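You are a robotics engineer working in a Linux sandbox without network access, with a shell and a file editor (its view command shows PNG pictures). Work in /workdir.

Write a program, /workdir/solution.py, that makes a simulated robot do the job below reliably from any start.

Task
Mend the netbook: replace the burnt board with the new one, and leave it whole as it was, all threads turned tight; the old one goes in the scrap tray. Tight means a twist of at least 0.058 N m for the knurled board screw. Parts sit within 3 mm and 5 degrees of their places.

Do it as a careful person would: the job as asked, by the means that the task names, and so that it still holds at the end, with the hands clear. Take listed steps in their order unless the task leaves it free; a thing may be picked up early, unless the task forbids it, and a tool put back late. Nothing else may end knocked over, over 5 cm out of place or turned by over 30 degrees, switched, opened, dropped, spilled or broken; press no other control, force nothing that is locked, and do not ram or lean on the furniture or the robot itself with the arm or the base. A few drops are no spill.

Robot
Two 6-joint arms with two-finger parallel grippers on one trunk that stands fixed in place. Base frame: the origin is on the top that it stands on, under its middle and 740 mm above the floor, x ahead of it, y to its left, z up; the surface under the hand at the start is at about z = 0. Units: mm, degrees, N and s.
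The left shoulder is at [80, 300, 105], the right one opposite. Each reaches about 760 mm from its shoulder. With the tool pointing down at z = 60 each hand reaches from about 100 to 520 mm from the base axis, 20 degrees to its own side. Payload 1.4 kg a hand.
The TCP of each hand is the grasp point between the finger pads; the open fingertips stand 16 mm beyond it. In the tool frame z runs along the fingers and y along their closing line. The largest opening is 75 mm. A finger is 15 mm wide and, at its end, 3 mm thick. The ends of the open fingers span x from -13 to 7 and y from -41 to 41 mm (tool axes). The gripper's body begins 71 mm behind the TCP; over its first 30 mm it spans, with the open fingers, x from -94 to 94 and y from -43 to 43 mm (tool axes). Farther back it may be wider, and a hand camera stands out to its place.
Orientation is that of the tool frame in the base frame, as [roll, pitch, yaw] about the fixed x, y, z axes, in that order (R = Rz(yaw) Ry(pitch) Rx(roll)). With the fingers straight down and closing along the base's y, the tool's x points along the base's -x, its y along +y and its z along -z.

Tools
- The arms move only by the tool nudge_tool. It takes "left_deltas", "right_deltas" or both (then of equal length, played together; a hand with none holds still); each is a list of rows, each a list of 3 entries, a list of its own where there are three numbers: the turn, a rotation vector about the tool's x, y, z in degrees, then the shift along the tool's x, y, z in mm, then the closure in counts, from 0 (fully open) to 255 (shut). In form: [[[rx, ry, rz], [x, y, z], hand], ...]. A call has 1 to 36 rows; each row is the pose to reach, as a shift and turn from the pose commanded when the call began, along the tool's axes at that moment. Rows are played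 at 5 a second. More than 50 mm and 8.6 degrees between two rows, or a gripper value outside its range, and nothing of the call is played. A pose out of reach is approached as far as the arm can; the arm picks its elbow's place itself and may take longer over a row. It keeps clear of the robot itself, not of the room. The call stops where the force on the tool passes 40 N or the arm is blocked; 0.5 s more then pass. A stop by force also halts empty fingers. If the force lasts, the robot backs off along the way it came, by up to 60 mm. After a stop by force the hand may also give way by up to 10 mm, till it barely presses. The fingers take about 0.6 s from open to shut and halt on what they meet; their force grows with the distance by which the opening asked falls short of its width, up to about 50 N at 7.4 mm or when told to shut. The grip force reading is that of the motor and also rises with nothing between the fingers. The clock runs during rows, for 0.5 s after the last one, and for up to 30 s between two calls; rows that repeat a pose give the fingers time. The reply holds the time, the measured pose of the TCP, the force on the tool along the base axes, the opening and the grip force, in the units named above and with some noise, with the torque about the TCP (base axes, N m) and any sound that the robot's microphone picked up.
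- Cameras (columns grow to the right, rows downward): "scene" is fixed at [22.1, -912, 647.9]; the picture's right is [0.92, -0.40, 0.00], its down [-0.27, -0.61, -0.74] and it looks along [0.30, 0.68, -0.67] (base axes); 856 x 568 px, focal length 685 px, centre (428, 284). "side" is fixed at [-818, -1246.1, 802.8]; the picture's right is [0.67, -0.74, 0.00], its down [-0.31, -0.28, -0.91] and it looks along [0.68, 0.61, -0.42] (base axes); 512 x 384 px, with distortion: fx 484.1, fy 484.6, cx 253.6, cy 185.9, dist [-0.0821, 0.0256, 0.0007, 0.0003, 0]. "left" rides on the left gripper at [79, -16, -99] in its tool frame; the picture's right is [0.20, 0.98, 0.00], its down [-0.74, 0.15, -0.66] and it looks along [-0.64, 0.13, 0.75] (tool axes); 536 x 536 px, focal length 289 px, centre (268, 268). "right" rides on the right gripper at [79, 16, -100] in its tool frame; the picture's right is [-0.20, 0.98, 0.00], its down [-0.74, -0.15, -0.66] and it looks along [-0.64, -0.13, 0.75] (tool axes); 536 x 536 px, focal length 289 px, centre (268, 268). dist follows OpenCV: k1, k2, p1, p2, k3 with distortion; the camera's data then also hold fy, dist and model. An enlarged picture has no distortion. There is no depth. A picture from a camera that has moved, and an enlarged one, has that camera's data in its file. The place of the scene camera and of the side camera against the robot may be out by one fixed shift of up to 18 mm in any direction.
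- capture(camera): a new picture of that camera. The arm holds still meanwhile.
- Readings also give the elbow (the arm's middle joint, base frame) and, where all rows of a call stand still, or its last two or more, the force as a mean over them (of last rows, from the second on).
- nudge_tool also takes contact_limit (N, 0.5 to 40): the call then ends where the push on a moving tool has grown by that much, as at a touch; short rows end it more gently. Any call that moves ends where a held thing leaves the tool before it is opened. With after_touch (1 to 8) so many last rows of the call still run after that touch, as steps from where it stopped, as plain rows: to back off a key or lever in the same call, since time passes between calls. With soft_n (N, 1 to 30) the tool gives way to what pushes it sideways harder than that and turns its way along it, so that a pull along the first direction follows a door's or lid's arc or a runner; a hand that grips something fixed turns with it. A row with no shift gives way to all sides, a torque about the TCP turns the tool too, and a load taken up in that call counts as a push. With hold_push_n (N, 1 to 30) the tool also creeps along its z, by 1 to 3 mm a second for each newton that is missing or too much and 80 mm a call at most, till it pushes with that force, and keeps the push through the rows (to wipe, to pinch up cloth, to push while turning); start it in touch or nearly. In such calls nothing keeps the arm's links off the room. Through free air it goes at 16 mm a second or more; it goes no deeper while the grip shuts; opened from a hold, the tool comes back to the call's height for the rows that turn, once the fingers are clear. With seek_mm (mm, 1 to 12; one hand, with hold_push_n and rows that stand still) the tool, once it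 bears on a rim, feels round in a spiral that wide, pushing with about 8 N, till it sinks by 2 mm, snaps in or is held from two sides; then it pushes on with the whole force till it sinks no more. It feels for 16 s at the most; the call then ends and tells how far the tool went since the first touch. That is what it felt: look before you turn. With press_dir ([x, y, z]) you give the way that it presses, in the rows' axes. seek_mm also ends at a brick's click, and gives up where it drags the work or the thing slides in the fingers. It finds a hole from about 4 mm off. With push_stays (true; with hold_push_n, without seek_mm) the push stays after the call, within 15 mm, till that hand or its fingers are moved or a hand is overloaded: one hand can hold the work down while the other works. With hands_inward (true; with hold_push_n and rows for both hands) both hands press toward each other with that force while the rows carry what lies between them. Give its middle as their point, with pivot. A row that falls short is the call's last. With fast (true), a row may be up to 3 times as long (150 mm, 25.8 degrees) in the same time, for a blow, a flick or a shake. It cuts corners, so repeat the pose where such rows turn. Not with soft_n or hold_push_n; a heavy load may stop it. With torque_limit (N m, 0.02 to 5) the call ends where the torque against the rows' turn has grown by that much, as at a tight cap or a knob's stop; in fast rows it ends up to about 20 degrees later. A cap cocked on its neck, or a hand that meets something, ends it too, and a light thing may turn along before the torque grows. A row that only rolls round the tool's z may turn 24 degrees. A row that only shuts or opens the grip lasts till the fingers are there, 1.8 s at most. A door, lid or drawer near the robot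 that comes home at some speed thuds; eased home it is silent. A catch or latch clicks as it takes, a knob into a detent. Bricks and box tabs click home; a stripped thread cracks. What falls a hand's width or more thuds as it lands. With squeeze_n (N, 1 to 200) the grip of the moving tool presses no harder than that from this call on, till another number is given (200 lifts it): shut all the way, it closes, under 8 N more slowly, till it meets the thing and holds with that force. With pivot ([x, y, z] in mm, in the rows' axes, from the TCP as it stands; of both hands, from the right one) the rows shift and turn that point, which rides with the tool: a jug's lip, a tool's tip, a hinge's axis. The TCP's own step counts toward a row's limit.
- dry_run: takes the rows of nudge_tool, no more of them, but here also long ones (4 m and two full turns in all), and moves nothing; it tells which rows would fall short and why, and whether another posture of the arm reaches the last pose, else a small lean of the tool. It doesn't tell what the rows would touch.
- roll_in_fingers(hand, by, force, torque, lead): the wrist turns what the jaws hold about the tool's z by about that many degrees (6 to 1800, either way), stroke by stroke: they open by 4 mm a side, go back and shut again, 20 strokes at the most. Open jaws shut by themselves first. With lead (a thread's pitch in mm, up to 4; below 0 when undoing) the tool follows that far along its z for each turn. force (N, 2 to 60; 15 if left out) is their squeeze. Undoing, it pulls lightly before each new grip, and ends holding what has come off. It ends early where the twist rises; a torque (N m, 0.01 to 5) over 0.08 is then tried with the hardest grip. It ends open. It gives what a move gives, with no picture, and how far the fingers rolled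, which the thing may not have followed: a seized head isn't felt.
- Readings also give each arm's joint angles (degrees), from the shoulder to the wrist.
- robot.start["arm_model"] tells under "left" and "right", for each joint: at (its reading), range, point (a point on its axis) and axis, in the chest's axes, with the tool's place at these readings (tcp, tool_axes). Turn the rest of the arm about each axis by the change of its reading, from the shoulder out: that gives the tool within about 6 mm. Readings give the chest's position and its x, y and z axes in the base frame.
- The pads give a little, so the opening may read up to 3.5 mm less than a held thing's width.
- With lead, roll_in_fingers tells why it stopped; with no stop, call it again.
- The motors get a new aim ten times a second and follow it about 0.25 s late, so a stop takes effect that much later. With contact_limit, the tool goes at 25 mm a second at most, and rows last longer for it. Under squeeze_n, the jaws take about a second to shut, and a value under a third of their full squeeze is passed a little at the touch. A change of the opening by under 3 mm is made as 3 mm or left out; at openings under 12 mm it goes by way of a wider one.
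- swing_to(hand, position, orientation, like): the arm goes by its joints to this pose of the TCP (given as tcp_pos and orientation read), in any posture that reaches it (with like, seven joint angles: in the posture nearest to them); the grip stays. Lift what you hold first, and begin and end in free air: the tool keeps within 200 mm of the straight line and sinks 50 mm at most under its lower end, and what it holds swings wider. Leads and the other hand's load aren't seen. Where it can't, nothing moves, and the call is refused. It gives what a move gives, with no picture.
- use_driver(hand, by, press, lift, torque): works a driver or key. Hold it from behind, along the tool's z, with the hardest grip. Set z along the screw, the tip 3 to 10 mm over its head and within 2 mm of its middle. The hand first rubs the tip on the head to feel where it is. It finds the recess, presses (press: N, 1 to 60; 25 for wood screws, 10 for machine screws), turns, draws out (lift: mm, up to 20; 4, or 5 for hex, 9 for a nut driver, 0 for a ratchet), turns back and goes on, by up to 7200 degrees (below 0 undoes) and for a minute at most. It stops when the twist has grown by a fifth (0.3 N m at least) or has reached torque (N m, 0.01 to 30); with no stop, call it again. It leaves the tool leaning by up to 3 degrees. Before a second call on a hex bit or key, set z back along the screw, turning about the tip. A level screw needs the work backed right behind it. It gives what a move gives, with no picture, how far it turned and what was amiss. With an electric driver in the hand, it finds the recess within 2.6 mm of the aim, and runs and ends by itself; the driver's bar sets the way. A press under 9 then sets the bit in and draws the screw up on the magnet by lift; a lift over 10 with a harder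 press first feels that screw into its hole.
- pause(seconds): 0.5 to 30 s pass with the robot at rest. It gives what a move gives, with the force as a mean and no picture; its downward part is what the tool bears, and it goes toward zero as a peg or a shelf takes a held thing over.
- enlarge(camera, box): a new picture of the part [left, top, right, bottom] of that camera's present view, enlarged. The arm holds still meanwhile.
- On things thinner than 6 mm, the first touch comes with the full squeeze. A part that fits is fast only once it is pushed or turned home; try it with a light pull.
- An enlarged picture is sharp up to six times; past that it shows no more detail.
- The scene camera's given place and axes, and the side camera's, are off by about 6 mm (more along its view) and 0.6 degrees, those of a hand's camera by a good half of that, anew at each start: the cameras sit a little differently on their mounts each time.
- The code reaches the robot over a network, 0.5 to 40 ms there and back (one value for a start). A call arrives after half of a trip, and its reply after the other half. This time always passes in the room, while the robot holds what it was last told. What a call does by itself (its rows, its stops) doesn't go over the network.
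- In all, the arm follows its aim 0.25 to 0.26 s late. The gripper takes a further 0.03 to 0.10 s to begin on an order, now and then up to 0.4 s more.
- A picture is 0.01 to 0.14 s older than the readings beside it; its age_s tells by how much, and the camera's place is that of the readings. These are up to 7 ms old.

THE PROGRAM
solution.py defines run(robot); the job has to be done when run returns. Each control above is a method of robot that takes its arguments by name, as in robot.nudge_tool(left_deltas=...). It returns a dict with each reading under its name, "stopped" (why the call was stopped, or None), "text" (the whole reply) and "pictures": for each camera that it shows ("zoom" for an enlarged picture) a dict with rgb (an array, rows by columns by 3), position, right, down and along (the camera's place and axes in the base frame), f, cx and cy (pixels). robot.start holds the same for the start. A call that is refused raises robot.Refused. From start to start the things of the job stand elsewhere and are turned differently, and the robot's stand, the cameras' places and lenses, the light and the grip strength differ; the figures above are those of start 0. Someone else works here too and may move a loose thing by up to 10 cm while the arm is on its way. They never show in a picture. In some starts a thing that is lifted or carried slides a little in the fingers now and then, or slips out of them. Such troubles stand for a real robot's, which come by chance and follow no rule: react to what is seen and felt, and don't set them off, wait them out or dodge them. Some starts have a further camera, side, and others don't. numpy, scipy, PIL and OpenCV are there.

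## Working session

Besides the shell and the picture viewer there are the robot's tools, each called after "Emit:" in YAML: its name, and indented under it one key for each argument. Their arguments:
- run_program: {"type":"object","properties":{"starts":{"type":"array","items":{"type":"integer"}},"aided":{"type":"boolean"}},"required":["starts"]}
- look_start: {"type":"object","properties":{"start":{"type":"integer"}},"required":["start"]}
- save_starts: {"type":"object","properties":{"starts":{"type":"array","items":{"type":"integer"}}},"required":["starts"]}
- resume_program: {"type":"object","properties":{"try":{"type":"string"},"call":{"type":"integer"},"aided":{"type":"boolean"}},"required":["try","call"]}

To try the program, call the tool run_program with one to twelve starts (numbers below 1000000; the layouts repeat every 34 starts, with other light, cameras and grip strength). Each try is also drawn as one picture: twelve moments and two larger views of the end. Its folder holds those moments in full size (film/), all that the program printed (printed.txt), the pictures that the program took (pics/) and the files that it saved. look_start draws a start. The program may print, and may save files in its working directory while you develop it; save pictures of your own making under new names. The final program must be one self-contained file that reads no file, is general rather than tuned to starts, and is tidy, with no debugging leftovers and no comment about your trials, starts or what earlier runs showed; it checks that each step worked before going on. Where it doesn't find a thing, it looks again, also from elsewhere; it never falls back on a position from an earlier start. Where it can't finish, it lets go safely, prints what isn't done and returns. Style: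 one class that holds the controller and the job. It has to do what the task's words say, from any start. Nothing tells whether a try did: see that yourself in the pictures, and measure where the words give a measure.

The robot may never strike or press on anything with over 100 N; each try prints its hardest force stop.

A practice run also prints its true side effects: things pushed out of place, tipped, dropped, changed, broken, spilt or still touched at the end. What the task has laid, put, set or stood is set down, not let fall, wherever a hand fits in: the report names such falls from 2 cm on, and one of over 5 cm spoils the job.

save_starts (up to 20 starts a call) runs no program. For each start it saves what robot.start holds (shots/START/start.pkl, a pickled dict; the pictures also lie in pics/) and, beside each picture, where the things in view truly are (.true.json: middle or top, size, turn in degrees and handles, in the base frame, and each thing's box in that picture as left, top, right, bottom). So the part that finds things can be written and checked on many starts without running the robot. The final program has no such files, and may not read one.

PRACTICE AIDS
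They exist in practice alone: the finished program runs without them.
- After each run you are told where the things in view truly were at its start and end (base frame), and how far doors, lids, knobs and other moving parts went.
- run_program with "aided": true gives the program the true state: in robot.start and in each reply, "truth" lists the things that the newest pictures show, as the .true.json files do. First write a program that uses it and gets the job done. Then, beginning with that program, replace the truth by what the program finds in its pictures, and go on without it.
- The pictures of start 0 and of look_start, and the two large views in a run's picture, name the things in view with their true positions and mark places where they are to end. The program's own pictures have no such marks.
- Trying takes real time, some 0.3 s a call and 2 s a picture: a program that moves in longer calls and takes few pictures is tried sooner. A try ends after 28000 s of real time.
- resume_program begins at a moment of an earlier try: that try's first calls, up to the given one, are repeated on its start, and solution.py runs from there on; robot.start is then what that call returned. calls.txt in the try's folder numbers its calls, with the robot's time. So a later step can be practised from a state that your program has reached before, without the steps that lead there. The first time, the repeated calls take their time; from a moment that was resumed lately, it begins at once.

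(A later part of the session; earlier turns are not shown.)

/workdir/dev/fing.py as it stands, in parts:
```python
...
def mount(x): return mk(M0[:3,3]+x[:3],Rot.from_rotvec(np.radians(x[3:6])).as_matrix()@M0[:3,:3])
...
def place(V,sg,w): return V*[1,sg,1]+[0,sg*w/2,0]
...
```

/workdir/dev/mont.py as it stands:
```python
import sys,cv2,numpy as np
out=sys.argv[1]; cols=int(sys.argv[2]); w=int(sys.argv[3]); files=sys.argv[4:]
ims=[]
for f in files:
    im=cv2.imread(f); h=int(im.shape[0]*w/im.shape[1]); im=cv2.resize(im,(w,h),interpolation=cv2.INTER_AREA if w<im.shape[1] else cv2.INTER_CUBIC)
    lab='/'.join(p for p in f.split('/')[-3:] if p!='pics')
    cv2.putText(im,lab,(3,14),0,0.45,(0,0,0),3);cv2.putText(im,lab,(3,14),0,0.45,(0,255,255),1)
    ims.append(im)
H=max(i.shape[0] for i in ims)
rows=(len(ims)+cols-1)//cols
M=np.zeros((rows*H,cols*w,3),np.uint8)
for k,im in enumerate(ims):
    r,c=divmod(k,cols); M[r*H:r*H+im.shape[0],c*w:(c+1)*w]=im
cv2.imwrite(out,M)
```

Emit:
run_program:
  starts: [0,4]
  aided: true

```text
start 0: the program ran to its end; ended at 123 s after 107 calls; force stops 0; side effects: none; picture: runs/005_start0/film.png
truly, at the start (base frame, mm): new board middle [408.0, 28.0, 16.0], turned -103.0 degrees; knurled board screw middle [403.0, -167.0, 19.0], turned -90.0 degrees; knurled board screw middle [336.0, -167.0, 19.0], turned -90.0 degrees; knurled board screw middle [336.0, -272.0, 19.0], turned -90.0 degrees; netbook cooler middle [382.0, -303.0, 20.0], turned -90.0 degrees; netbook battery middle [289.0, -257.0, 18.0], turned -90.0 degrees; burnt board middle [366.0, -219.0, 21.0], turned -90.0 degrees; scrap top [354.0, -526.0, 4.0], turned -112.0 degrees; red power plug middle [292.0, 223.0, 6.0], turned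 180.0 degrees; netbook leaflet middle [595.0, -293.0, 133.0], turned -94.0 degrees; yellow network plug middle [327.0, 167.0, 7.0], turned 180.0 degrees; wiring chart middle [603.0, 375.0, 133.0], turned -90.0 degrees; black power plug middle [222.0, 218.0, 6.0], turned 180.0 degrees; green data plug middle [257.0, 163.0, 5.0], turned 180.0 degrees; scrap tray middle [354.0, -526.0, 13.0], turned -112.0 degrees; blue data plug middle [187.0, 173.0, 5.0], turned 180.0 degrees
truly, at the end (base frame, mm): new board middle [408.0, 28.0, 16.0], turned -103.0 degrees; knurled board screw middle [403.0, -167.0, 19.0], turned -90.0 degrees; knurled board screw middle [336.0, -167.0, 19.0], turned -90.0 degrees; knurled board screw middle [336.0, -272.0, 19.0], turned -90.0 degrees; netbook cooler middle [382.0, -303.0, 20.0], turned -90.0 degrees; netbook battery middle [289.0, -257.0, 18.0], turned -90.0 degrees; burnt board middle [366.0, -219.0, 21.0], turned -90.0 degrees; scrap top [354.0, -526.0, 4.0], turned -112.0 degrees; red power plug middle [292.0, 223.0, 6.0], turned 180.0 degrees; yellow network plug middle [327.0, 167.0, 7.0], turned 180.0 degrees; wiring chart middle [603.0, 375.0, 133.0], turned -90.0 degrees; foam pad middle [395.0, -2.0, 5.0], turned -79.0 degrees; black power plug middle [222.0, 218.0, 6.0], turned 180.0 degrees; green data plug middle [257.0, 163.0, 5.0], turned 180.0 degrees; netbook leaflet middle [595.0, -293.0, 133.0], turned -94.0 degrees; blue data plug middle [187.0, 173.0, 5.0], turned 180.0 degrees
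pause [[-0.4 -0.5 -0.5 -0.5 -0.5 -0.6 -0.6 -0.6]
 [ 0.5  0.5  0.5  0.5  0.4  0.4  0.4  0.4]
 [ 1.   1.   1.   1.   1.   1.   1.   1. ]]
still [[-0.6 -0.6 -0.6 -0.6 -0.6 -0.6 -0.6 -0.6]
 [ 0.4  0.4  0.4  0.4  0.4  0.4  0.4  0.4]
 [ 1.   1.   1.   1.1  1.1  1.1  1.1  1.1]]
1row mean [-0.25  0.75  0.04] sd [0.62 0.34 0.75] t 5.9 8.6
4rows mean [-0.18  1.26 -0.05] sd [0.5  0.45 0.64] t 9.6 15.7
1+4still mean [-0.23  0.8   0.07] sd [0.6  0.32 0.77] t 9.3 18.1
limit mean [-0.16  1.12 -0.1 ] sd [0.69 0.37 0.55] t 6.0 11.0
soft mean [-0.02  1.33 -0.01] sd [0.58 0.36 0.53] t 6.4 10.9
down/up 1 [[ 0.7  0.2  0.1  0.1 -0.7  0.8 -0.4  0.5 -0.5  0.7]
 [-0.1 -0.1  0.  -0.5  0.  -0.3 -0.1  0.8  0.   0. ]
 [-3.2  3.  -3.2  2.8 -2.8  3.  -3.2  3.7 -3.4  3. ]
 [ 1.8 -2.4  1.9 -2.   0.9 -2.8  1.9 -2.   2.  -2.7]]
down/up 3 [[-1.2  0.5  0.  -0.2 -0.4  1.5 -1.1 -0.2  0.   1.1]
 [ 0.   0.   0.1  0.1 -0.4  0.9 -1.1  0.3 -0.3 -0.3]
 [-3.5  2.9 -3.   3.2 -2.9  2.8 -2.9  2.5 -3.3  3.5]
 [ 1.1 -2.6  1.6 -0.9  1.9 -1.3  1.2 -2.2  0.8 -1.3]]
down/up 10 [[-1.9  1.3 -1.1  1.9 -1.7  1.2 -1.   1.1 -0.7  0.8]
 [ 0.3  0.3 -0.6  0.5 -0.4  0.4  0.1  0.  -0.8  1. ]
 [-3.6  3.5 -3.1  3.8 -3.7  3.9 -4.1  4.  -3.5  3.5]
 [ 1.  -1.9  0.8 -1.6  1.3 -1.   1.3 -2.8  1.4 -2.3]]

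start 4: the program ran to its end; ended at 126 s after 107 calls; force stops 0; side effects: none; picture: runs/005_start4/film.png
truly, at the start (base frame, mm): new board middle [433.0, 35.0, 16.0], turned -104.0 degrees; knurled board screw middle [403.0, -167.0, 19.0], turned -90.0 degrees; knurled board screw middle [336.0, -167.0, 19.0], turned -90.0 degrees; knurled board screw middle [336.0, -272.0, 19.0], turned -90.0 degrees; netbook cooler middle [382.0, -303.0, 20.0], turned -90.0 degrees; netbook battery middle [289.0, -257.0, 18.0], turned -90.0 degrees; burnt board middle [366.0, -219.0, 21.0], turned -90.0 degrees; scrap top [321.0, -513.0, 4.0], turned -95.0 degrees; red power plug middle [292.0, 223.0, 6.0], turned 180.0 degrees; yellow network plug middle [327.0, 167.0, 7.0], turned 180.0 degrees; netbook leaflet middle [598.0, -269.0, 133.0], turned -88.0 degrees; wiring chart middle [603.0, 375.0, 133.0], turned -90.0 degrees; black power plug middle [222.0, 218.0, 6.0], turned 180.0 degrees; green data plug middle [257.0, 163.0, 5.0], turned 180.0 degrees; scrap tray middle [321.0, -513.0, 13.0], turned -95.0 degrees; blue data plug middle [187.0, 173.0, 5.0], turned 180.0 degrees
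truly, at the end (base frame, mm): new board middle [433.0, 35.0, 16.0], turned -104.0 degrees; knurled board screw middle [403.0, -167.0, 19.0], turned -90.0 degrees; knurled board screw middle [336.0, -167.0, 19.0], turned -90.0 degrees; knurled board screw middle [336.0, -272.0, 19.0], turned -90.0 degrees; netbook cooler middle [382.0, -303.0, 20.0], turned -90.0 degrees; netbook battery middle [289.0, -257.0, 18.0], turned -90.0 degrees; burnt board middle [366.0, -219.0, 21.0], turned -90.0 degrees; scrap top [321.0, -513.0, 4.0], turned -95.0 degrees; red power plug middle [292.0, 223.0, 6.0], turned 180.0 degrees; yellow network plug middle [327.0, 167.0, 7.0], turned 180.0 degrees; foam pad middle [408.0, -25.0, 5.0], turned -78.0 degrees; wiring chart middle [603.0, 375.0, 133.0], turned -90.0 degrees; black power plug middle [222.0, 218.0, 6.0], turned 180.0 degrees; green data plug middle [257.0, 163.0, 5.0], turned 180.0 degrees; netbook leaflet middle [598.0, -269.0, 133.0], turned -88.0 degrees; blue data plug middle [187.0, 173.0, 5.0], turned 180.0 degrees
pause [[0.6 0.6 0.6 0.5 0.5 0.5 0.5 0.4]
 [1.2 1.2 1.1 1.1 1.1 1.1 1.1 0.9]
 [1.8 1.8 1.7 1.7 1.7 1.7 1.6 1.6]]
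still [[0.4 0.4 0.4 0.4 0.4 0.4 0.4 0.4]
 [0.9 0.9 0.9 0.9 0.9 0.9 0.9 0.9]
 [1.6 1.6 1.6 1.5 1.5 1.5 1.5 1.5]]
1row mean [0.06 0.92 0.03] sd [0.82 0.49 0.72] t 6.4 9.0
4rows mean [-0.06  0.63 -0.79] sd [0.61 0.5  0.64] t 9.3 16.1
1+4still mean [-0.31  0.96 -0.57] sd [0.99 0.63 0.71] t 10.0 18.5
limit mean [-0.31  0.64 -1.  ] sd [0.87 0.35 0.42] t 6.7 11.4
soft mean [-0.6   0.17 -1.21] sd [0.46 0.25 0.57] t 6.3 11.3
down/up 1 [[-0.7  0.3 -0.3  0.5 -0.3  0.8  0.   0.5  0.4  0.2]
 [ 0.  -0.2  0.5 -0.3 -0.7  0.4  0.3 -0.3  0.9 -0.4]
 [-4.1  3.1 -3.2  2.8 -3.1  3.7 -3.1  2.8 -2.5  2.5]
 [ 2.1 -2.2  1.3 -1.4  2.5  0.6  1.6 -1.5  2.  -1.9]]
down/up 3 [[-1.7  0.3 -1.3  0.9  0.2  1.5 -0.6 -0.3 -1.1  1.8]
 [-0.4 -0.1  0.   0.5 -0.8  0.7  0.   0.5 -0.6  0.1]
 [-3.7  2.8 -3.4  3.7 -2.9  4.7 -3.6  2.2 -3.8  3.9]
 [ 0.7 -2.4  1.  -2.1  0.7 -1.5  1.8 -1.9  0.8 -0.9]]
down/up 10 [[-1.4  0.3  0.3  0.9 -1.6  1.  -0.7  0.6  0.2  0.1]
 [-0.3  0.5  0.4 -0.1 -0.4  1.  -0.9  0.9 -1.   0.2]
 [-2.7  2.8 -2.4  3.8 -5.   3.3 -2.9  3.  -3.3  3.1]
 [ 0.5 -1.3  1.9 -1.6  0.5 -1.7  1.7 -2.   1.  -1.5]]
```

```bash
cd /workdir && cat > src/a_geometry.py <<'E'
"""Replace the burnt main board of a netbook, using the right arm and its hand camera.

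All poses are 4 x 4 matrices in the bench frame: its origin lies on the table under the middle of
the clamped netbook, x points at the hinges and z up. Lengths are in mm, angles in degrees.
Things are found by fitting their measured outlines to the edges in the hand camera's pictures.
The same pictures show where the hand truly is, which corrects the arm's readings.
"""
from types import SimpleNamespace

import cv2
import numpy as np
from scipy.optimize import least_squares
from scipy.spatial.transform import Rotation

inv = np.linalg.inv
norm = np.linalg.norm


# ---------------------------------------------------------------------------------- geometry

def rigid(shift=(0, 0, 0), turn=(0, 0, 0)):
    """The pose with this position and this rotation vector."""
    pose = np.eye(4)
    pose[:3, :3] = cv2.Rodrigues(np.radians(np.asarray(turn, float)))[0]
    pose[:3, 3] = shift
    return pose


def flat(x=0, y=0, z=0, yaw=0):
    return rigid((x, y, z), (0, 0, yaw))


def downward(x, y, z, yaw):
    """A tool pose with the fingers down; at yaw 0 the camera looks along +x."""
    return flat(x, y, z, yaw) @ np.diag([-1.0, 1, -1, 1])


def raised(pose, height):
    return flat(z=height) @ pose


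def apply(pose, points):
    return np.asarray(points, float) @ pose[:3, :3].T + pose[:3, 3]


def gap(a, b):
    """The shift and the rotation vector that lead from pose b to pose a, in the outer axes."""
    turn = Rotation.from_matrix(a[:3, :3] @ b[:3, :3].T).as_rotvec(degrees=True)
    return np.r_[a[:3, 3] - b[:3, 3], turn]


def moved(pose, step):
    """The pose after a step such as gap() gives."""
    result = rigid(turn=step[3:]) @ pose
    result[:3, 3] = pose[:3, 3] + step[:3]
    return result


def wrap(angle):
    return (angle + 180) % 360 - 180


def yaw_of(pose):
    return np.degrees(np.arctan2(-pose[0, 1], pose[1, 1]))


def tilt_of(pose):
    return np.degrees(np.arccos(min(1.0, abs(pose[2, 2]))))


def corners(x, y, dx, dy, low, high):
    """The eight corners of an upright block with this middle, size and range of heights."""
    return np.array([(x + i * dx / 2, y + j * dy / 2, z)
                     for i in (-1, 1) for j in (-1, 1) for z in (low, high)])


E
cat > src/b_models.py <<'E'
# ---------------------------------------------------------------------------------- outlines
# An outline has one row for each edge point: place (3), tangent (3), the mix of red, green and
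# blue that is higher inside than outside (3), and from which side the edge can be seen (1).

LIGHT, DARK = (0.33, 0.34, 0.33), (-0.33, -0.34, -0.33)
GREEN, ORANGE, RED = (-0.6, 1, -0.4), (1, -0.5, -0.5), (0.7, -0.7, 0)
PALE, BLACK, LACQUER = (1, 0, 0), (0, -1, 0), (-0.9, 0.7, -0.4)
ANY, FAR, NEAR = 0, 1, -1


def edge_rows(points, tangents, colour, side):
    count = len(points)
    return np.c_[points, np.broadcast_to(tangents, (count, 3)), np.tile((*colour, side), (count, 1))]


def line(colour, start, end, side=ANY, trim=0.0, spacing=1.5):
    start, end = np.array(start, float), np.array(end, float)
    length = norm(end - start)
    count = max(2, int((length - 2 * trim) / spacing))
    along = trim + (np.arange(count) + 0.5) * (length - 2 * trim) / count
    tangent = (end - start) / length
    return edge_rows(start + along[:, None] * tangent, tangent, colour, side)


def rectangle(colour, x, y, dx, dy, z, side=ANY, trim=0.3, spacing=1.5, omit=()):
    """A level rectangle; omit names sides to leave out, such as '+x'."""
    ring = [(x + i * dx / 2, y + j * dy / 2, z) for i, j in ((1, -1), (1, 1), (-1, 1), (-1, -1), (1, -1))]
    return np.vstack([line(colour, a, b, side, trim, spacing)
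                      for a, b, name in zip(ring, ring[1:], ('+x', '+y', '-x', '-y')) if name not in omit])


def circle(colour, x, y, radius, z, side=ANY, spacing=1.5):
    angles = np.linspace(0, 2 * np.pi, max(12, int(2 * np.pi * radius / spacing)), endpoint=False)
    cos, sin = np.cos(angles), np.sin(angles)
    return edge_rows(np.c_[x + radius * cos, y + radius * sin, z + 0 * cos], np.c_[-sin, cos, 0 * cos],
                     colour, side)


def block(colour, x, y, dx, dy, low, high, **options):
    """The silhouette of an upright block: the far edges of its top, the near ones of its foot."""
    return np.vstack([rectangle(colour, x, y, dx, dy, high, FAR, **options),
                      rectangle(colour, x, y, dx, dy, low, NEAR, **options)])


def placed(pose, outline):
    return np.c_[apply(pose, outline[:, :3]), outline[:, 3:6] @ pose[:3, :3].T, outline[:, 6:]]


# The silhouette of a finger in the tool frame, with y counted outward from its pad.
FINGER = np.array([(7.1, 19.77, -43.02), (6.76, 7.63, -13.39), (6.54, 2.92, 13.61), (7.27, 1.65, 13.3),
                   (6.16, -0.04, 13.71), (-4.27, 0, 13.87), (-16.72, 0.03, 0.2), (-42.3, 1.81, -27.64)])
FINGER_ROOT = np.array([(-70, 4, -60), (7, 4, -75), (7, 32, -75), (7, 28, -58)])


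def finger(points, sign, opening):
    return points * (1, sign, 1) + (0, sign * opening / 2, 0)


def fingers_outline(opening):
    paths = [finger(FINGER, sign, opening)[::sign] for sign in (-1, 1)]
    return np.vstack([line(DARK, a, b) for path in paths for a, b in zip(path, path[1:])])


# Each part has its origin in the middle of its underside, and its axes as it sits in the netbook.
SCREW_HOLES = [(-30, -52), (-30, 52), (37, 52)]
BOARD = SimpleNamespace(
    seat=flat(35, 48, 15), face=1.6,
    outline=np.vstack(
        [rectangle(LACQUER, 0, 0, 96, 126, 1.6, trim=4, spacing=2.5),
         block(BLACK, 8, 14, 12, 40, 1.6, 12.3, trim=1), rectangle(PALE, 8, 14, 4.1, 34.1, 12.65, spacing=3),
         block(PALE, 42, -18, 12, 16, 1.6, 7.4, omit=['+x'])]
        + [block(PALE, 41, y, 14, 14, 1.6, 7.9, omit=['+x']) for y in (6, 26)]
        + [rectangle(PALE, -24.5, y, 6.9, 6.6, 4.4) for y in (11.9, 20.9, 29.9)]
        + [rectangle(ORANGE, x, y, 11.2, 11.2, 1.7) for x, y in SCREW_HOLES]),
    solids=[corners(0, 0, 96, 126, 0, 1.6), corners(8, 14, 12, 40, 0, 12.6), corners(41, 4, 14, 60, 0, 8)])
COOLER = SimpleNamespace(
    seat=flat(45, -62, 12), face=14,
    outline=np.vstack(
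        [rectangle(LIGHT, 0, 0, 52.2, 52.2, 14, trim=9), circle(DARK, 0, 0, 17.25, 14),
         circle(LIGHT, 0, 0, 7.85, 13), rectangle(ORANGE, 0, 78, 28.1, 28.1, 8.65),
         rectangle(LIGHT, 0, 78, 34, 10, 9.7)]
        + [rectangle(LIGHT, x, -33.3, 11.2, 10.4, 7.05, trim=2.5, omit=['+y']) for x in (-20, 20)]),
    solids=[corners(5, 0, 64, 52, 0, 15), corners(0, -33, 52, 11, 6, 7), corners(0, 78, 34, 28, 6, 13),
            corners(16, 45, 38, 40, 9, 16)])
BATTERY = SimpleNamespace(
    seat=flat(-55, 10, 10), face=16.3,
    outline=np.vstack(
        [rectangle(LIGHT, -10.77, -14.05, 10.2, 73, 16.4), rectangle(LIGHT, 45.8, 18, 5.6, 18.1, 14.7, spacing=1),
         block(DARK, 0, 0, 48, 160, 0, 15.6, trim=2, spacing=5)]),
    solids=[corners(0, 0, 48, 160, 0, 16.4), corners(36, 18, 26, 20, 5, 15)])
CASE = np.vstack(
    [rectangle(GREEN, -8, -80, 21.9, 79.8, 11.7), rectangle(LIGHT, -7.95, -83.9, 18.1, 50.1, 12.2),
     rectangle(DARK, 0, 0, 180, 260, 16, FAR, trim=3, spacing=4)]
    + [circle(LIGHT, -71.9, y, 8, 15.3) for y in (-109.9, 109.9)]
    + [block(ORANGE, x, y, 18, 22, 0, 18.5, trim=1.5, omit=['+y' if y < 0 else '-y'])
       for x in (-54, 54) for y in (-137, 137)])


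E
cat > src/c_vision.py <<'E'
# ------------------------------------------------------------------------------------ vision

def make_view(picture, camera):
    """A picture with its gradients, its camera's pose and a mask of what is hidden in it."""
    image = cv2.GaussianBlur(np.asarray(picture['rgb'], np.float32), (0, 0), 0.7)
    return SimpleNamespace(
        image=image, camera=camera, f=picture['f'], centre=np.array([picture['cx'], picture['cy']]) - 0.5,
        du=cv2.Scharr(image, -1, 1, 0) / 32, dv=cv2.Scharr(image, -1, 0, 1) / 32,
        hidden=np.zeros(image.shape[:2], np.uint8))


def project(view, points):
    """The pixels and the depths of points."""
    local = apply(inv(view.camera), points)
    depth = np.maximum(local[..., 2], 1.0)
    return view.centre + view.f * local[..., :2] / depth[..., None], depth


def sample(image, pixels, outside=0):
    grid = np.clip(pixels, -9999, 9999).astype(np.float32).reshape(len(pixels), -1, 2)
    values = cv2.remap(image, grid, None, cv2.INTER_LINEAR, borderValue=(outside,) * 4)
    return values.reshape(pixels.shape[:-1] + image.shape[2:])


def hide(view, points, margin=1.0):
    """Mask the hull of these points, and a margin in mm round it."""
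    pixels, depth = project(view, points)
    hull = cv2.convexHull(np.clip(pixels, -9999, 9999).round().astype(np.int32))
    cv2.fillConvexPoly(view.hidden, hull, 255)
    cv2.polylines(view.hidden, [hull], True, 255, max(1, int(2 * margin * view.f / max(depth.max(), 50))))


def behind(view, *things):
    """A copy of the view in which these (pose, solids) hide what lies behind them."""
    copy = SimpleNamespace(**vars(view))
    copy.hidden = view.hidden.copy()
    for pose, solids in things:
        for solid in solids:
            hide(copy, apply(pose, solid))
    return copy


def in_sight(view, outline, pose):
    """The rows of an outline that can be seen, with their pixels, outward normals and pixels per mm."""
    points, tangents = apply(pose, outline[:, :3]), outline[:, 3:6] @ pose[:3, :3].T
    pixels, depth = project(view, points)
    along = project(view, points + 0.1 * tangents)[0] - pixels
    normals = along[:, ::-1] * (-1, 1) / (norm(along, axis=1, keepdims=True) + 1e-9)
    away = np.sum(np.cross(tangents, pose[:3, 2]) * (points - view.camera[:3, 3]), axis=1)
    seen = (depth > 20) & (away * outline[:, 9] >= 0) & (sample(view.hidden, pixels, 255) == 0)
    return outline[seen], pixels[seen], normals[seen], view.f / depth[seen]


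def edge_offsets(view, colours, pixels, normals, reach):
    """How many pixels along each normal the best fitting edge lies, and whether there is one."""
    steps = np.arange(-np.ceil(reach.max()) - 1, np.ceil(reach.max()) + 1.1, 0.5)
    probes = pixels[:, None] + steps[:, None] * normals[:, None]
    du, dv = (np.einsum('nsc,nc->ns', sample(g, probes), colours) for g in (view.du, view.dv))
    across = -(du * normals[:, :1] + dv * normals[:, 1:])
    askew = np.abs(du * normals[:, 1:] - dv * normals[:, :1])
    faint = 1.2 + 0.015 * sample(view.image, probes).mean(axis=2)
    peak = ((across >= np.roll(across, 1, 1)) & (across >= np.roll(across, -1, 1)) & (across > faint)
            & (askew < 0.6 * across) & (np.abs(steps) <= reach[:, None]) & (sample(view.hidden, probes, 255) == 0))
    merit = np.where(peak, np.sqrt(np.abs(across)) * (1 - 0.5 * (steps / reach[:, None]) ** 2), 0)
    rows, best = np.arange(len(pixels)), np.clip(merit.argmax(axis=1), 2, len(steps) - 3)
    before, at, after = (across[rows, best + k] for k in (-2, 0, 2))
    fraction = np.clip(0.5 * (before - after) / np.minimum(before - 2 * at + after, -1e-6), -0.7, 0.7)
    return steps[best] + fraction, peak.any(axis=1)


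def fit(view, outline, guess, slack=(2, 1), reach=3.0, pivot=None):
    """Fit an outline to the picture, starting from a guess of its pose.

    slack is how far the guess may be off (mm and degrees, or all six) about the pivot, reach how
    far an edge is sought at first. The result has the pose, its information matrix about the pivot,
    the count of points that lie on an edge, and their share of those in sight.
    """
    pivot = guess[:3, 3] if pivot is None else pivot
    prior = np.diag(np.repeat(np.asarray(slack, float), 6 // len(slack)) ** -2)
    result = SimpleNamespace(pose=guess, information=prior, count=0, share=0.0)
    step = np.zeros(6)
    for span in [*np.geomspace(reach, 0.8, 2 + int(2.5 * np.log(reach / 0.8))), 0.8]:
        rows, pixels, normals, scale = in_sight(view, outline, result.pose)
        if len(rows) < 8:
            result.count, result.share = 0, 0.0
            break
        offsets, found = edge_offsets(view, rows[:, 6:9], pixels, normals, np.maximum(span * scale, 1.5))
        edges = pixels + offsets[:, None] * normals
        fuzz = np.maximum(0.25, 0.5 / scale)
        for _ in range(3):
            points = apply(result.pose, rows[:, :3])
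            pixels = project(view, points)[0]
            miss = np.sum((edges - pixels) * normals, axis=1) / scale
            pull = np.c_[normals, -np.sum(normals * (pixels - view.centre), axis=1) / view.f] @ view.camera[:3, :3].T
            slope = np.c_[pull, np.radians(np.cross(points - pivot - step[:3], pull))]
            spread = np.maximum(fuzz, span / 3)
            weight = found / (spread * (1 + (miss / spread) ** 2)) ** 2
            result.information = prior + slope.T @ (slope * weight[:, None])
            step += np.linalg.solve(result.information, slope.T @ (weight * miss) - prior @ step)
            result.pose = rigid(pivot + step[:3], step[3:]) @ rigid(-pivot) @ guess
        result.count = int(np.sum(found & (np.abs(miss) < 1.6 * fuzz)))
        result.share = result.count / len(rows)
    return result


def top_view(view, height, middle, radius, cell):
    """The picture as seen from above at this height (rows: x, columns: y), and where it is valid."""
    axis = np.arange(-radius, radius + cell / 2, cell)
    grid = np.stack(np.broadcast_arrays(middle[0] + axis[:, None], middle[1] + axis, height), axis=-1)
    pixels, depth = project(view, grid)
    return sample(view.image, pixels), (depth > 20) & (sample(view.hidden, pixels, 255) == 0)


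def candidates(view, outline, z, face, middle, radius, yaws, count=3, cell=2.0):
    """The level poses at height z whose outline best matches the picture, seen from above."""
    pad = int(norm(outline[:, :2], axis=1).max() / cell) + 2
    size = 2 * int(radius / cell) + 1
    image, valid = top_view(view, z + face, middle, (size // 2 + pad) * cell, cell)
    valid = cv2.erode(valid.astype(np.uint8), np.ones((5, 5), np.uint8))
    image = cv2.GaussianBlur(image, (0, 0), 0.7)
    outline = outline[::max(1, len(outline) // 160)]
    colours, colour_of = np.unique(outline[:, 6:9], axis=0, return_inverse=True)
    maps = []
    for colour in colours:
        channel = image @ colour.astype(np.float32)
        dx, dy = cv2.Scharr(channel, -1, 0, 1) / 32, cv2.Scharr(channel, -1, 1, 0) / 32
        strength = np.hypot(dx, dy)
        strength = valid * np.clip(strength / (2 + 0.04 * image.mean(axis=2)) - 0.3, 0, 1)
        heading = np.arctan2(-dx, dy)
        for k in range(16):
            match = strength * np.maximum(np.cos(heading - k * np.pi / 8), 0) ** 6
            match = cv2.GaussianBlur(cv2.dilate(match.astype(np.float32), np.ones((3, 3))), (0, 0), 0.8)
            maps.append(match - 0.7 * cv2.blur(match, (15, 15)))
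    peaks = []
    for yaw in yaws:
        turned = placed(flat(yaw=yaw), outline)
        starts = np.round(turned[:, :2] / cell).astype(int) + pad
        headings = np.round(np.arctan2(turned[:, 4], turned[:, 3]) * 8 / np.pi).astype(int) % 16
        score = np.zeros((size, size), np.float32)
        for (i, j), k in zip(starts, 16 * colour_of.ravel() + headings):
            score += maps[k][i:i + size, j:j + size]
        for _ in range(2):
            i, j = np.unravel_index(score.argmax(), score.shape)
            peaks.append((score[i, j], middle[0] + (i - size // 2) * cell, middle[1] + (j - size // 2) * cell, yaw))
            score[max(0, i - 6):i + 7, max(0, j - 6):j + 7] = 0
    poses = []
    for _, x, y, yaw in sorted(peaks, reverse=True):
        if len(poses) < count and all(norm(gap(flat(x, y, z, yaw), other)) > 13 for other in poses):
            poses.append(flat(x, y, z, yaw))
    return poses


E
cat > dev/t1.py <<'E'
import pickle,json,time,glob
for f in ('a_geometry','b_models','c_vision'): exec(open(f'src/{f}.py').read())
np.set_printoptions(precision=2,suppress=True,linewidth=200)
WHOLE=np.vstack([CASE]+[placed(p.seat,p.outline) for p in (BOARD,COOLER,BATTERY)])
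def cam(p):
    T=np.eye(4); T[:3,:3]=Rotation.from_matrix(np.stack([p['right'],p['down'],p['along']],1)).as_matrix(); T[:3,3]=p['position']; return T
for s in range(40):
    d=pickle.load(open(f'shots/{s}/start.pkl','rb')); p=d['pictures']['right']; v=make_view(p,cam(p)); t=time.time()
    tr=[t for f in glob.glob(f'shots/{s}/pics/*.true.json') for t in json.load(open(f))['things'] if t['name']=='burnt board'][0]
    cs=candidates(v,WHOLE,0,20,(300,-300),150,np.arange(-180,180,3)); t1=time.time()-t
    fs=[fit(v,WHOLE,c,(10,4),8,np.array(d['right_tcp_pos'])) for c in cs]
    b=max(fs,key=lambda f:f.count)
    print(s,[(f.count,round(f.share,2)) for f in fs],gap(b.pose,flat(tr['centre'][0]-35,tr['centre'][1]-48.5)),round(t1,2),round(time.time()-t,2))
E
python3 dev/t1.py
```

```text
0 [(907, 0.77), (208, 0.17), (130, 0.08)] [ 5.79  2.35 -4.13  0.62 -3.41 -1.01] 0.34 0.44
1 [(381, 0.65), (146, 0.09), (97, 0.06)] [ 0.67 -1.1   3.55 -0.92  0.52  0.77] 0.31 0.41
2 [(440, 0.62), (120, 0.07), (250, 0.24)] [-4.38 -6.5   4.09  1.14  3.1   2.05] 0.31 0.39
3 [(847, 0.72), (353, 0.29), (220, 0.18)] [ 1.97 -0.55  0.21  1.65 -0.27  3.27] 0.31 0.41
4 [(920, 0.75), (178, 0.14), (195, 0.18)] [11.1  -1.73 -5.54 -0.72 -4.85 -1.54] 0.3 0.41
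5 [(805, 0.71), (320, 0.27), (208, 0.17)] [-5.63  1.81 -3.39  1.06 -0.03 -1.48] 0.31 0.4
6 [(913, 0.76), (195, 0.18), (181, 0.15)] [ 3.65  1.36 -0.99  0.92  0.57 -2.33] 0.3 0.4
7 [(801, 0.71), (133, 0.11), (180, 0.17)] [-0.79  8.21 -3.2   1.08  0.06 -2.23] 0.3 0.39
8 [(602, 0.64), (136, 0.1), (137, 0.11)] [-17.85   2.1   -5.2   -1.58   1.46   3.97] 0.29 0.38
9 [(926, 0.77), (133, 0.1), (172, 0.14)] [-0.64  4.63  3.74  0.45 -1.58 -1.27] 0.3 0.39
10 [(869, 0.78), (185, 0.15), (275, 0.18)] [-6.17 -4.68  3.21 -1.08  2.24  2.13] 0.3 0.39
11 [(874, 0.76), (97, 0.08), (127, 0.12)] [ 0.49 -6.44 -0.15 -2.23 -2.48  0.91] 0.31 0.41
12 [(920, 0.76), (147, 0.12), (121, 0.12)] [ 0.28  4.    3.69 -0.62 -1.39 -1.04] 0.31 0.41
13 [(803, 0.76), (191, 0.16), (180, 0.18)] [-14.06  -7.41  10.22  -0.92   5.15   1.73] 0.31 0.41
14 [(854, 0.77), (115, 0.09), (189, 0.18)] [-0.72  2.08  3.03  1.73 -1.2   0.84] 0.32 0.42
15 [(368, 0.65), (94, 0.13), (92, 0.06)] [-3.21 -2.28  0.42 -0.53  1.24  0.32] 0.32 0.41
16 [(824, 0.76), (162, 0.13), (101, 0.1)] [-3.41 -0.11  7.26 -0.39 -2.35 -0.29] 0.33 0.42
17 [(957, 0.75), (197, 0.15), (312, 0.25)] [19.55 -1.43 -9.41 -0.58 -4.55 -0.33] 0.32 0.42
18 [(871, 0.76), (206, 0.17), (191, 0.18)] [ 0.48  2.27 -4.27  0.64 -0.39 -0.75] 0.31 0.41
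19 [(334, 0.62), (92, 0.13), (101, 0.06)] [-6.46 -8.3   1.1  -1.59 -0.3   2.67] 0.33 0.43
20 [(876, 0.79), (187, 0.15), (134, 0.13)] [-6.37 -1.59  5.81 -0.23  2.54 -0.29] 0.32 0.41
21 [(909, 0.75), (130, 0.1), (109, 0.07)] [ 0.05 -2.91  1.49 -0.2  -1.25  2.23] 0.32 0.44
22 [(709, 0.65), (282, 0.25), (140, 0.09)] [-14.68   4.97   9.11   2.36   6.27  -0.02] 0.31 0.41
23 [(492, 0.72), (81, 0.06), (80, 0.1)] [-1.54  4.35 -1.87 -0.26  0.28 -2.29] 0.32 0.4
24 [(934, 0.75), (204, 0.16), (141, 0.11)] [17.03  5.73 -4.37  1.77 -5.14 -3.73] 0.32 0.43
25 [(812, 0.78), (168, 0.14), (139, 0.14)] [-10.15   4.24  11.3    1.03   3.94   1.19] 0.33 0.43
26 [(932, 0.76), (208, 0.17), (195, 0.18)] [ 5.6  -3.47 -2.95 -1.46 -1.4  -1.02] 0.32 0.44
27 [(927, 0.75), (122, 0.1), (352, 0.29)] [-1.38 -3.34  2.4  -2.12  2.34 -1.41] 0.34 0.46
28 [(891, 0.77), (198, 0.16), (123, 0.12)] [-0.15  1.4  -0.98 -0.78 -0.58 -2.72] 0.34 0.46
29 [(874, 0.78), (100, 0.08), (123, 0.08)] [-2.54 -5.67  3.49 -0.75 -0.25  3.13] 0.35 0.5
30 [(874, 0.77), (142, 0.11), (193, 0.19)] [-1.32  3.26 -1.78  1.75  0.73 -1.29] 0.33 0.43
31 [(844, 0.73), (143, 0.11), (117, 0.11)] [ 2.6   3.17  3.7  -0.11 -0.97  0.33] 0.33 0.43
32 [(898, 0.74), (178, 0.14), (158, 0.1)] [-1.54 -1.21 -1.34 -0.89  1.27 -0.38] 0.35 0.46
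33 [(895, 0.77), (160, 0.13), (158, 0.15)] [-0.27 -1.6   5.89 -1.7  -1.09 -4.39] 0.33 0.43
34 [(903, 0.76), (214, 0.17), (201, 0.19)] [ 6.92  2.62 -5.67  0.85 -3.44 -0.7 ] 0.33 0.43
35 [(350, 0.64), (102, 0.06), (94, 0.09)] [-5.75 -3.74  3.15 -0.96  1.01  0.78] 0.33 0.43
36 [(458, 0.67), (115, 0.07), (265, 0.26)] [-5.47 -2.94 10.6   0.85  3.72  1.66] 0.34 0.43
37 [(845, 0.71), (212, 0.17), (364, 0.3)] [ 5.54 -2.44 -2.52  1.59  0.09  3.07] 0.33 0.43
38 [(917, 0.75), (159, 0.13), (186, 0.15)] [10.67  2.16 -6.27 -0.54 -5.17 -1.78] 0.33 0.43
39 [(849, 0.73), (189, 0.15), (262, 0.22)] [-2.25  8.99  3.11  1.05 -0.4  -1.42] 0.34 0.46
```

```bash
cd /workdir && cat > src/d_control.py <<'E'
# ----------------------------------------------------------------------------- robot and job

MOVING_JOINTS = [0, 1, 3, 4, 5, 6]
WIDEST = 75.0
CRUISE = 85.0


class NetbookRepair:
    """The controller of the right arm, and the job."""

    def __init__(self, robot):
        self.robot = robot
        start = robot.start
        model = start['arm_model']['right']
        chest = rigid(start['chest position'])
        chest[:3, :3] = Rotation.from_matrix(np.transpose(start['chest axes'])).as_matrix()
        axes = np.array(model['axis'])[MOVING_JOINTS] @ chest[:3, :3].T
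        self.axes = axes / norm(axes, axis=1, keepdims=True)
        self.anchors = apply(chest, model['point'])[MOVING_JOINTS]
        self.ranges = np.array(model['range'])[MOVING_JOINTS]
        self.home_joints = np.array(model['at'])[MOVING_JOINTS]
        self.home = chest @ self.frame(model['tcp'], model['tool_axes'])
        self.take(start)
        self.command = self.read
        self.opening = WIDEST
        picture = start['pictures']['right']
        self.lens = {key: picture[key] for key in ('f', 'cx', 'cy')}
        self.mount = inv(self.read) @ self.frame(picture['position'],
                                                 [picture[key] for key in ('right', 'down', 'along')])
        self.base = np.eye(4)
        self.offsets = np.zeros(6)
        self.play = np.zeros(6)
        self.samples = []

    # ------------------------------------------------------------------------ kinematics

    @staticmethod
    def frame(position, axes):
        return rigid(position, Rotation.from_matrix(np.transpose(axes)).as_rotvec(degrees=True))

    def chain(self, joints):
        """The tool's pose in the base frame at these joint angles, and its change per degree of each."""
        pose, axes, anchors = np.eye(4), [], []
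        for axis, anchor, angle in zip(self.axes, self.anchors, joints - self.home_joints):
            axes.append(pose[:3, :3] @ axis)
            anchors.append(apply(pose, anchor))
            pose = pose @ rigid(anchor, axis * angle) @ rigid(-anchor)
        pose = pose @ self.home
        return pose, np.c_[np.radians(np.cross(axes, pose[:3, 3] - anchors)), axes].T

    def solve(self, pose, seed=None):
        """The joint angles for a tool pose in the base frame, or None where the arm is too short."""
        if seed is None:
            x, y, _ = apply(pose @ inv(self.home), self.anchors[5]) - self.anchors[0]
            swing = np.degrees(np.arctan2(y, x))
            seed = (swing, 20, 90, 70, 90, wrap(swing - yaw_of(pose)))
        joints = np.array(seed, float)
        for _ in range(30):
            reached, slope = self.chain(joints)
            miss = gap(pose, reached)
            if norm(miss) < 1e-3:
                return joints
            step = np.linalg.solve(slope.T @ slope + 1e-5 * np.eye(6), slope.T @ miss)
            joints += step / max(1, np.abs(step).max() / 20)
        return None

    def joints_for(self, target, seed=None):
        """The readings of the joints at which the hand truly has this pose, or None."""
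        joints = self.solve(inv(self.base) @ target, seed)
        return None if joints is None else joints - self.offsets - self.play

    def freedom(self, target):
        """How many degrees the joint that is nearest to its end has left at this pose."""
        joints = self.joints_for(target)
        if joints is None:
            return -90.0
        return min(np.min(joints - self.ranges[:, 0]), np.min(self.ranges[:, 1] - joints), joints[2] - 25)

    @property
    def hand(self):
        """The true pose of the tool."""
        return self.base @ self.chain(self.joints + self.offsets + self.play)[0]

    def learn(self, hand):
        """Take in that the tool truly has this pose: refit the joints' zeros and the robot's place."""
        if all(norm(self.joints - joints) > 6 for joints, _ in self.samples):
            self.samples.append((self.joints, hand))
            trust = np.array([2, 2, 3, 6, 6, 6.0])
            prior = np.c_[np.diag([1, 1, 0.7, 0.3, 0.5, 0.5]), np.zeros((6, 4))]
            for _ in range(3):
                slopes, misses = [prior], [-prior[:, :6] @ self.offsets]
                for joints, seen in self.samples:
                    pose, slope = self.chain(joints + self.offsets)
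                    slopes.append(trust[:, None] * np.c_[slope, np.eye(6, 3), slope[:, 0]])
                    misses.append(trust * gap(inv(self.base) @ seen, pose))
                step = np.linalg.lstsq(np.vstack(slopes), np.concatenate(misses), rcond=None)[0]
                self.offsets = self.offsets + step[:6]
                self.base = (self.base @ rigid(self.anchors[0] + step[6:9], self.axes[0] * step[9])
                             @ rigid(-self.anchors[0]))
        self.settle(hand)

    def settle(self, hand):
        """Put what the arm's model doesn't explain of this true pose down to the play in its gears."""
        joints = self.solve(inv(self.base) @ hand, self.joints)
        if joints is not None:
            self.play = joints - self.joints - self.offsets

    # ---------------------------------------------------------------------------- motion

    def take(self, reply):
        self.reply = reply
        turn = Rotation.from_euler('xyz', reply['right_orientation'], degrees=True).as_rotvec(degrees=True)
        self.read = rigid(reply['right_tcp_pos'], turn)
        angles = np.array(reply['right_joint angles'])[MOVING_JOINTS]
        joints = self.solve(self.read, angles)
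        self.joints = angles if joints is None else joints
        self.width = reply['right_width']

    def send(self, poses, **limits):
        """Play these poses of the readings' frame as rows. Tells whether all were played."""
        closure = int(round(255 * (1 - self.opening / WIDEST)))
        for first in range(0, len(poses), 36):
            batch = poses[first:first + 36]
            steps = [gap(inv(self.command) @ pose, np.eye(4)).round(3).tolist() for pose in batch]
            self.take(self.robot.nudge_tool(right_deltas=[[s[3:], s[:3], closure] for s in steps], **limits))
            self.command = self.read if self.reply['stopped'] else batch[-1]
            if self.reply['stopped']:
                return False
        return True

    @staticmethod
    def straight(start, end, stride):
        step = gap(end, start)
        count = int(max(norm(step[:3]) / stride, norm(step[3:]) / 7)) + 1
        return [moved(start, step * k / count) for k in range(1, count + 1)]

    def aim_for(self, target):
        """The pose to command so that the hand truly gets to the target."""
        joints = self.joints_for(target)
        if joints is None:
            raise RuntimeError('a pose is out of reach')
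        return self.chain(np.clip(joints, *self.ranges.T))[0]

    def move(self, target, stride=15.0, **limits):
        """Go in a straight line, at most a stride in each row."""
        return self.send(self.straight(self.command, self.aim_for(target), stride), **limits)

    def travel(self, target, height=CRUISE):
        """Go up to a safe height, swing over by the joints, and come down to the target."""
        hand = self.hand
        up = self.aim_for(raised(hand, max(0, height - hand[2, 3])))
        self.play = np.zeros(6)
        over = self.aim_for(raised(target, max(0, height - target[2, 3])))
        first, last = self.solve(up), self.solve(over)
        swing = [self.chain(joints)[0] for joints in np.linspace(first, last, 11)]
        steps = np.array([gap(b, a) for a, b in zip(swing, swing[1:])])
        count = int(10 * max(norm(steps[:, :3], axis=1).max() / 35, norm(steps[:, 3:], axis=1).max() / 8)) + 1
        path = self.straight(self.command, up, 20)
        path += [self.chain(joints)[0] for joints in np.linspace(first, last, count + 1)[1:]]
        if not self.send(path + self.straight(over, self.aim_for(target), 15)):
            raise RuntimeError('the arm was stopped on its way: %s' % self.reply['stopped'])

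    def fingers(self, opening, **limits):
        self.opening = opening
        self.send([self.command], **limits)

    # --------------------------------------------------------------------------- looking

    def look(self, at=None, zoom=1.0):
        """A picture from the hand, whole or enlarged round a point, with the gripper masked."""
        camera = self.hand @ self.mount
        if at is None:
            picture = self.robot.capture(camera='right')['pictures']['right']
        else:
            half = np.array([self.lens['cx'], self.lens['cy']])
            local = apply(inv(camera), at)
            middle = np.clip(half + self.lens['f'] * local[:2] / local[2], half / zoom, 2 * half - half / zoom)
            box = np.r_[middle - half / zoom, middle + half / zoom].round().astype(int).tolist()
            picture = self.robot.enlarge(camera='right', box=box)['pictures']['zoom']
        view = make_view(picture, camera)
        for sign in (-1, 1):
            for part in (FINGER[1:7], np.vstack([FINGER[[0, 1, 6, 7]], FINGER_ROOT])):
                hide(view, apply(self.hand, finger(part, sign, self.width)))
        hide(view, apply(self.hand, corners(-43, 0, 104, 130, -95, -69)))
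        return view

    def calibrate_camera(self):
        """Find how the camera sits on the hand, from the outline of the open fingers."""
        view = self.look(apply(self.hand, (0, 0, -10)), 1.6)
        view.camera = self.mount
        view.hidden[:] = 0
        outline = fingers_outline(self.width)
        _, _, normals, _ = in_sight(view, outline, np.eye(4))
        outline = in_sight(view, outline, np.eye(4))[0]
        shade = cv2.GaussianBlur(np.log(view.image.mean(axis=2) + 10), (0, 0), 2)
        shifts = np.mgrid[-15:15.1:1.5, -9:9.1:1.5, -15:15.1:1.5].reshape(3, -1).T
        pixels = project(view, outline[:, :3] + shifts[:, None])[0]
        contrast = sample(shade, pixels + 5 * normals) - sample(shade, pixels - 5 * normals)
        shift = shifts[np.clip(contrast, -0.5, 0.5).mean(axis=1).argmax()]
        found = fit(view, fingers_outline(self.width), rigid(shift), (10, 0.4), 3, self.mount[:3, 3])
        if found.share > 0.75:
            self.mount = inv(found.pose) @ self.mount
        return found

E
cat > dev/build.sh <<'E'
#!/bin/bash
# usage: build.sh [extra dev files...]
cd /workdir; cat src/*.py "$@" > solution.py; python3 -m py_compile solution.py
E
chmod +x dev/build.sh
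cat > dev/harness.py <<'E'

# ======== development harness
import pickle, time, os, traceback
np.set_printoptions(precision=2,suppress=True,linewidth=220)
class Spy:
    def __init__(s,robot,n=0): s._r=robot; s.start=robot.start; s.Refused=robot.Refused; s.n=n; s.log=[]; s.job=None; s.truth=None
    def __getattr__(s,name):
        def call(**k):
            j=s.job; cmd=j.command.copy()
            r=getattr(s._r,name)(**k); s.n+=1; s.truth=r.get('truth')
            e=dict(n=s.n,name=name,args=k,cmd=cmd,reply={a:b for a,b in r.items() if a!='pictures'})
            if r.get('pictures'):
                p=dict(list(r['pictures'].values())[0]); os.makedirs('v',exist_ok=True); cv2.imwrite('v/%d.png'%s.n,p.pop('rgb')[...,::-1])
                e.update(pic=p,hand=j.hand,mount=j.mount,joints=j.joints,width=j.width)
            s.log.append(e); return r
        return call
    def true(s,name): return [(t['centre'],t['yaw'],t['tilt']) for t in s.truth or [] if name in t['name'] and 'centre' in t]
def checkpoint(job,label):
    pickle.dump({k:v for k,v in vars(job).items() if k!='robot'},open('state_%d.pkl'%job.robot.n,'wb')); print('## checkpoint',label,'call',job.robot.n,'t',job.reply['clock'])
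def session(robot,body,resume=None):
    spy=Spy(robot,resume[1] if resume else 0)
    if resume:
        job=NetbookRepair.__new__(NetbookRepair); vars(job).update(pickle.load(open('/workdir/runs/%s/state_%d.pkl'%resume,'rb'))); job.robot=spy
    else: job=NetbookRepair(spy)
    spy.job=job; t=time.time()
    try: body(job)
    except Exception: print(traceback.format_exc())
    checkpoint(job,'end'); pickle.dump(spy.log,open('log.pkl','wb')); print('real time',round(time.time()-t))
E
cat > dev/x1.py <<'E'
WHOLE=np.vstack([CASE]+[placed(p.seat,p.outline) for p in (BOARD,COOLER,BATTERY)])
def sight(j,model=WHOLE,slack=(3,1),reach=4,view=None):
    v=view or j.look(); f=fit(v,model,np.eye(4),slack,reach,j.hand[:3,3]); h=inv(f.pose)@j.hand
    print(j.robot.n,'sight',f.count,round(f.share,2),gap(h,j.hand),'at',h[:3,3])
    if f.share>.4 and f.count>80: j.learn(h); v.camera=j.hand@j.mount
    return v
def body(j):
    j.travel(downward(270,-300,140,0))
    v=j.look(); cs=candidates(v,WHOLE,0,20,(300,-300),150,np.arange(-180,180,3))
    b=max([fit(v,WHOLE,c,(10,4),8,j.hand[:3,3]) for c in cs],key=lambda f:f.count); print(b.count,b.share)
    cam=inv(b.pose)@v.camera
    j.travel(downward(170,-500,100,-90))
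    m=j.mount; f=j.calibrate_camera(); print('mount',f.count,f.share,gap(j.mount,m))
    j.base=flat(*inv(b.pose)[:2,3],0,yaw_of(inv(b.pose))); j.base=inv(flat(*b.pose[:2,3],0,yaw_of(b.pose)))
    j.travel(downward(-40,0,130,-45)); sight(j,slack=(10,4),reach=8)
    for p in ((20,20,80,-90),(0,0,70,0),(0,60,130,90),(0,200,130,90),(-40,230,70,90),(-20,260,70,0),(-40,260,50,-30),(-40,230,70,-60),(50,260,90,-40),(60,280,70,45),(50,-200,120,-90),(20,-240,100,0),(20,-240,100,60)):
        j.travel(downward(*p)); sight(j)
    j.opening=10
    j.travel(downward(-110,40,30,0)); sight(j)
    checkpoint(j,'over table')
    for z in np.arange(19,9,-1.):
        j.move(downward(-110,40,z,0)); sight(j); print('   aim',z,j.reply['right_contact_force'],j.read[2,3],j.command[2,3])
        if j.reply['right_contact_force'][2]>9: break
    j.move(downward(-110,40,30,0))
    print(j.move(downward(-110,40,8,0),stride=3,contact_limit=6),j.reply['text']); sight(j)
    j.send([j.command]); print(j.reply['right_contact_force'],gap(j.read,j.command))
    j.move(downward(-110,40,70,0));print(j.reply['right_contact_force'],gap(j.read,j.command))
def run(robot): session(robot,body)
E
dev/build.sh dev/harness.py dev/x1.py
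```

```text
(no output)
```

Emit:
run_program:
  starts: [4]
  aided: true

```text
start 4: the program ran to its end; ended at 35 s after 26 calls; force stops 0; side effects: none; picture: runs/006_start4/film.png
truly, at the start (base frame, mm): new board middle [433.0, 35.0, 16.0], turned -104.0 degrees; knurled board screw middle [403.0, -167.0, 19.0], turned -90.0 degrees; knurled board screw middle [336.0, -167.0, 19.0], turned -90.0 degrees; knurled board screw middle [336.0, -272.0, 19.0], turned -90.0 degrees; netbook cooler middle [382.0, -303.0, 20.0], turned -90.0 degrees; netbook battery middle [289.0, -257.0, 18.0], turned -90.0 degrees; burnt board middle [366.0, -219.0, 21.0], turned -90.0 degrees; scrap top [321.0, -513.0, 4.0], turned -95.0 degrees; red power plug middle [292.0, 223.0, 6.0], turned 180.0 degrees; yellow network plug middle [327.0, 167.0, 7.0], turned 180.0 degrees; netbook leaflet middle [598.0, -269.0, 133.0], turned -88.0 degrees; wiring chart middle [603.0, 375.0, 133.0], turned -90.0 degrees; black power plug middle [222.0, 218.0, 6.0], turned 180.0 degrees; green data plug middle [257.0, 163.0, 5.0], turned 180.0 degrees; scrap tray middle [321.0, -513.0, 13.0], turned -95.0 degrees; blue data plug middle [187.0, 173.0, 5.0], turned 180.0 degrees
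truly, at the end (base frame, mm): new board middle [433.0, 35.0, 16.0], turned -104.0 degrees; knurled board screw middle [403.0, -167.0, 19.0], turned -90.0 degrees; knurled board screw middle [336.0, -167.0, 19.0], turned -90.0 degrees; knurled board screw middle [336.0, -272.0, 19.0], turned -90.0 degrees; netbook cooler middle [382.0, -303.0, 20.0], turned -90.0 degrees; netbook battery middle [289.0, -257.0, 18.0], turned -90.0 degrees; burnt board middle [366.0, -219.0, 21.0], turned -90.0 degrees; scrap top [321.0, -513.0, 4.0], turned -95.0 degrees; foam pad middle [408.0, -25.0, 5.0], turned -78.0 degrees; yellow network plug middle [327.0, 167.0, 7.0], turned 180.0 degrees; red power plug middle [292.0, 223.0, 6.0], turned 180.0 degrees; green data plug middle [257.0, 163.0, 5.0], turned 180.0 degrees; wiring chart middle [603.0, 375.0, 133.0], turned -90.0 degrees; black power plug middle [222.0, 218.0, 6.0], turned 180.0 degrees; blue data plug middle [187.0, 173.0, 5.0], turned 180.0 degrees; netbook leaflet middle [598.0, -269.0, 133.0], turned -88.0 degrees
958 0.7484375
mount 162 0.9700598802395209 [-0.47  2.37 -1.54 -0.13  0.06  0.1 ]
6 sight 1041 0.73 [11.41 -4.54 -1.86  0.74  4.67  0.28] at [-28.82  -5.46 126.34]
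8 sight 971 0.73 [-0.69 -1.91 -0.24 -0.35  0.17 -0.28] at [20.26 19.33 79.68]
10 sight 916 0.75 [ 0.84  1.26  0.41 -0.13  0.2   0.  ] at [ 0.23  0.42 71.5 ]
12 sight 675 0.7 [-1.5   0.98  0.22 -0.76  0.06  0.02] at [ -2.22  61.24 129.2 ]
14 sight 76 0.42 [-0.76 -0.92 -3.   -0.5  -0.62  0.15] at [ -2.04 199.95 128.03]
16 sight 32 0.91 [ 2.66 -2.   -2.17 -0.05  0.34  0.25] at [-38.2  228.26  69.55]
18 sight 95 0.22 [ 2.19 -6.55  0.13  0.78  0.86  0.97] at [-17.77 253.54  71.79]
20 sight 100 0.32 [-4.02  0.29  2.05  0.16 -1.8   0.06] at [-44.2  262.32  53.68]
22 sight 396 0.51 [ 1.74 -1.96 -1.95 -0.91 -0.21  0.11] at [-38.31 227.8   68.32]
24 sight 319 0.56 [ 1.35 -2.62  2.44 -0.04 -0.4  -0.27] at [ 50.95 257.83  93.79]
26 sight 0 0.0 [0. 0. 0. 0. 0. 0.] at [ 80.87 300.19  63.24]
Traceback (most recent call last):
  File "solution.py", line 556, in session
    try: body(job)
         ~~~~^^^^^
  File "solution.py", line 575, in body
    j.travel(downward(*p)); sight(j)
    ~~~~~~~~^^^^^^^^^^^^^^
  File "solution.py", line 477, in travel
    up = self.aim_for(raised(hand, max(0, height - hand[2, 3])))
  File "solution.py", line 467, in aim_for
    raise RuntimeError('a pose is out of reach')
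RuntimeError: a pose is out of reach

## checkpoint end call 26 t 34.6
real time 32
```

```bash
cd /workdir && python3 dev/mont.py view/m1.jpg 4 500 runs/006_start4/v/{2,4,14,16,18,20,22,24}.png
```

```text
(no output)
```

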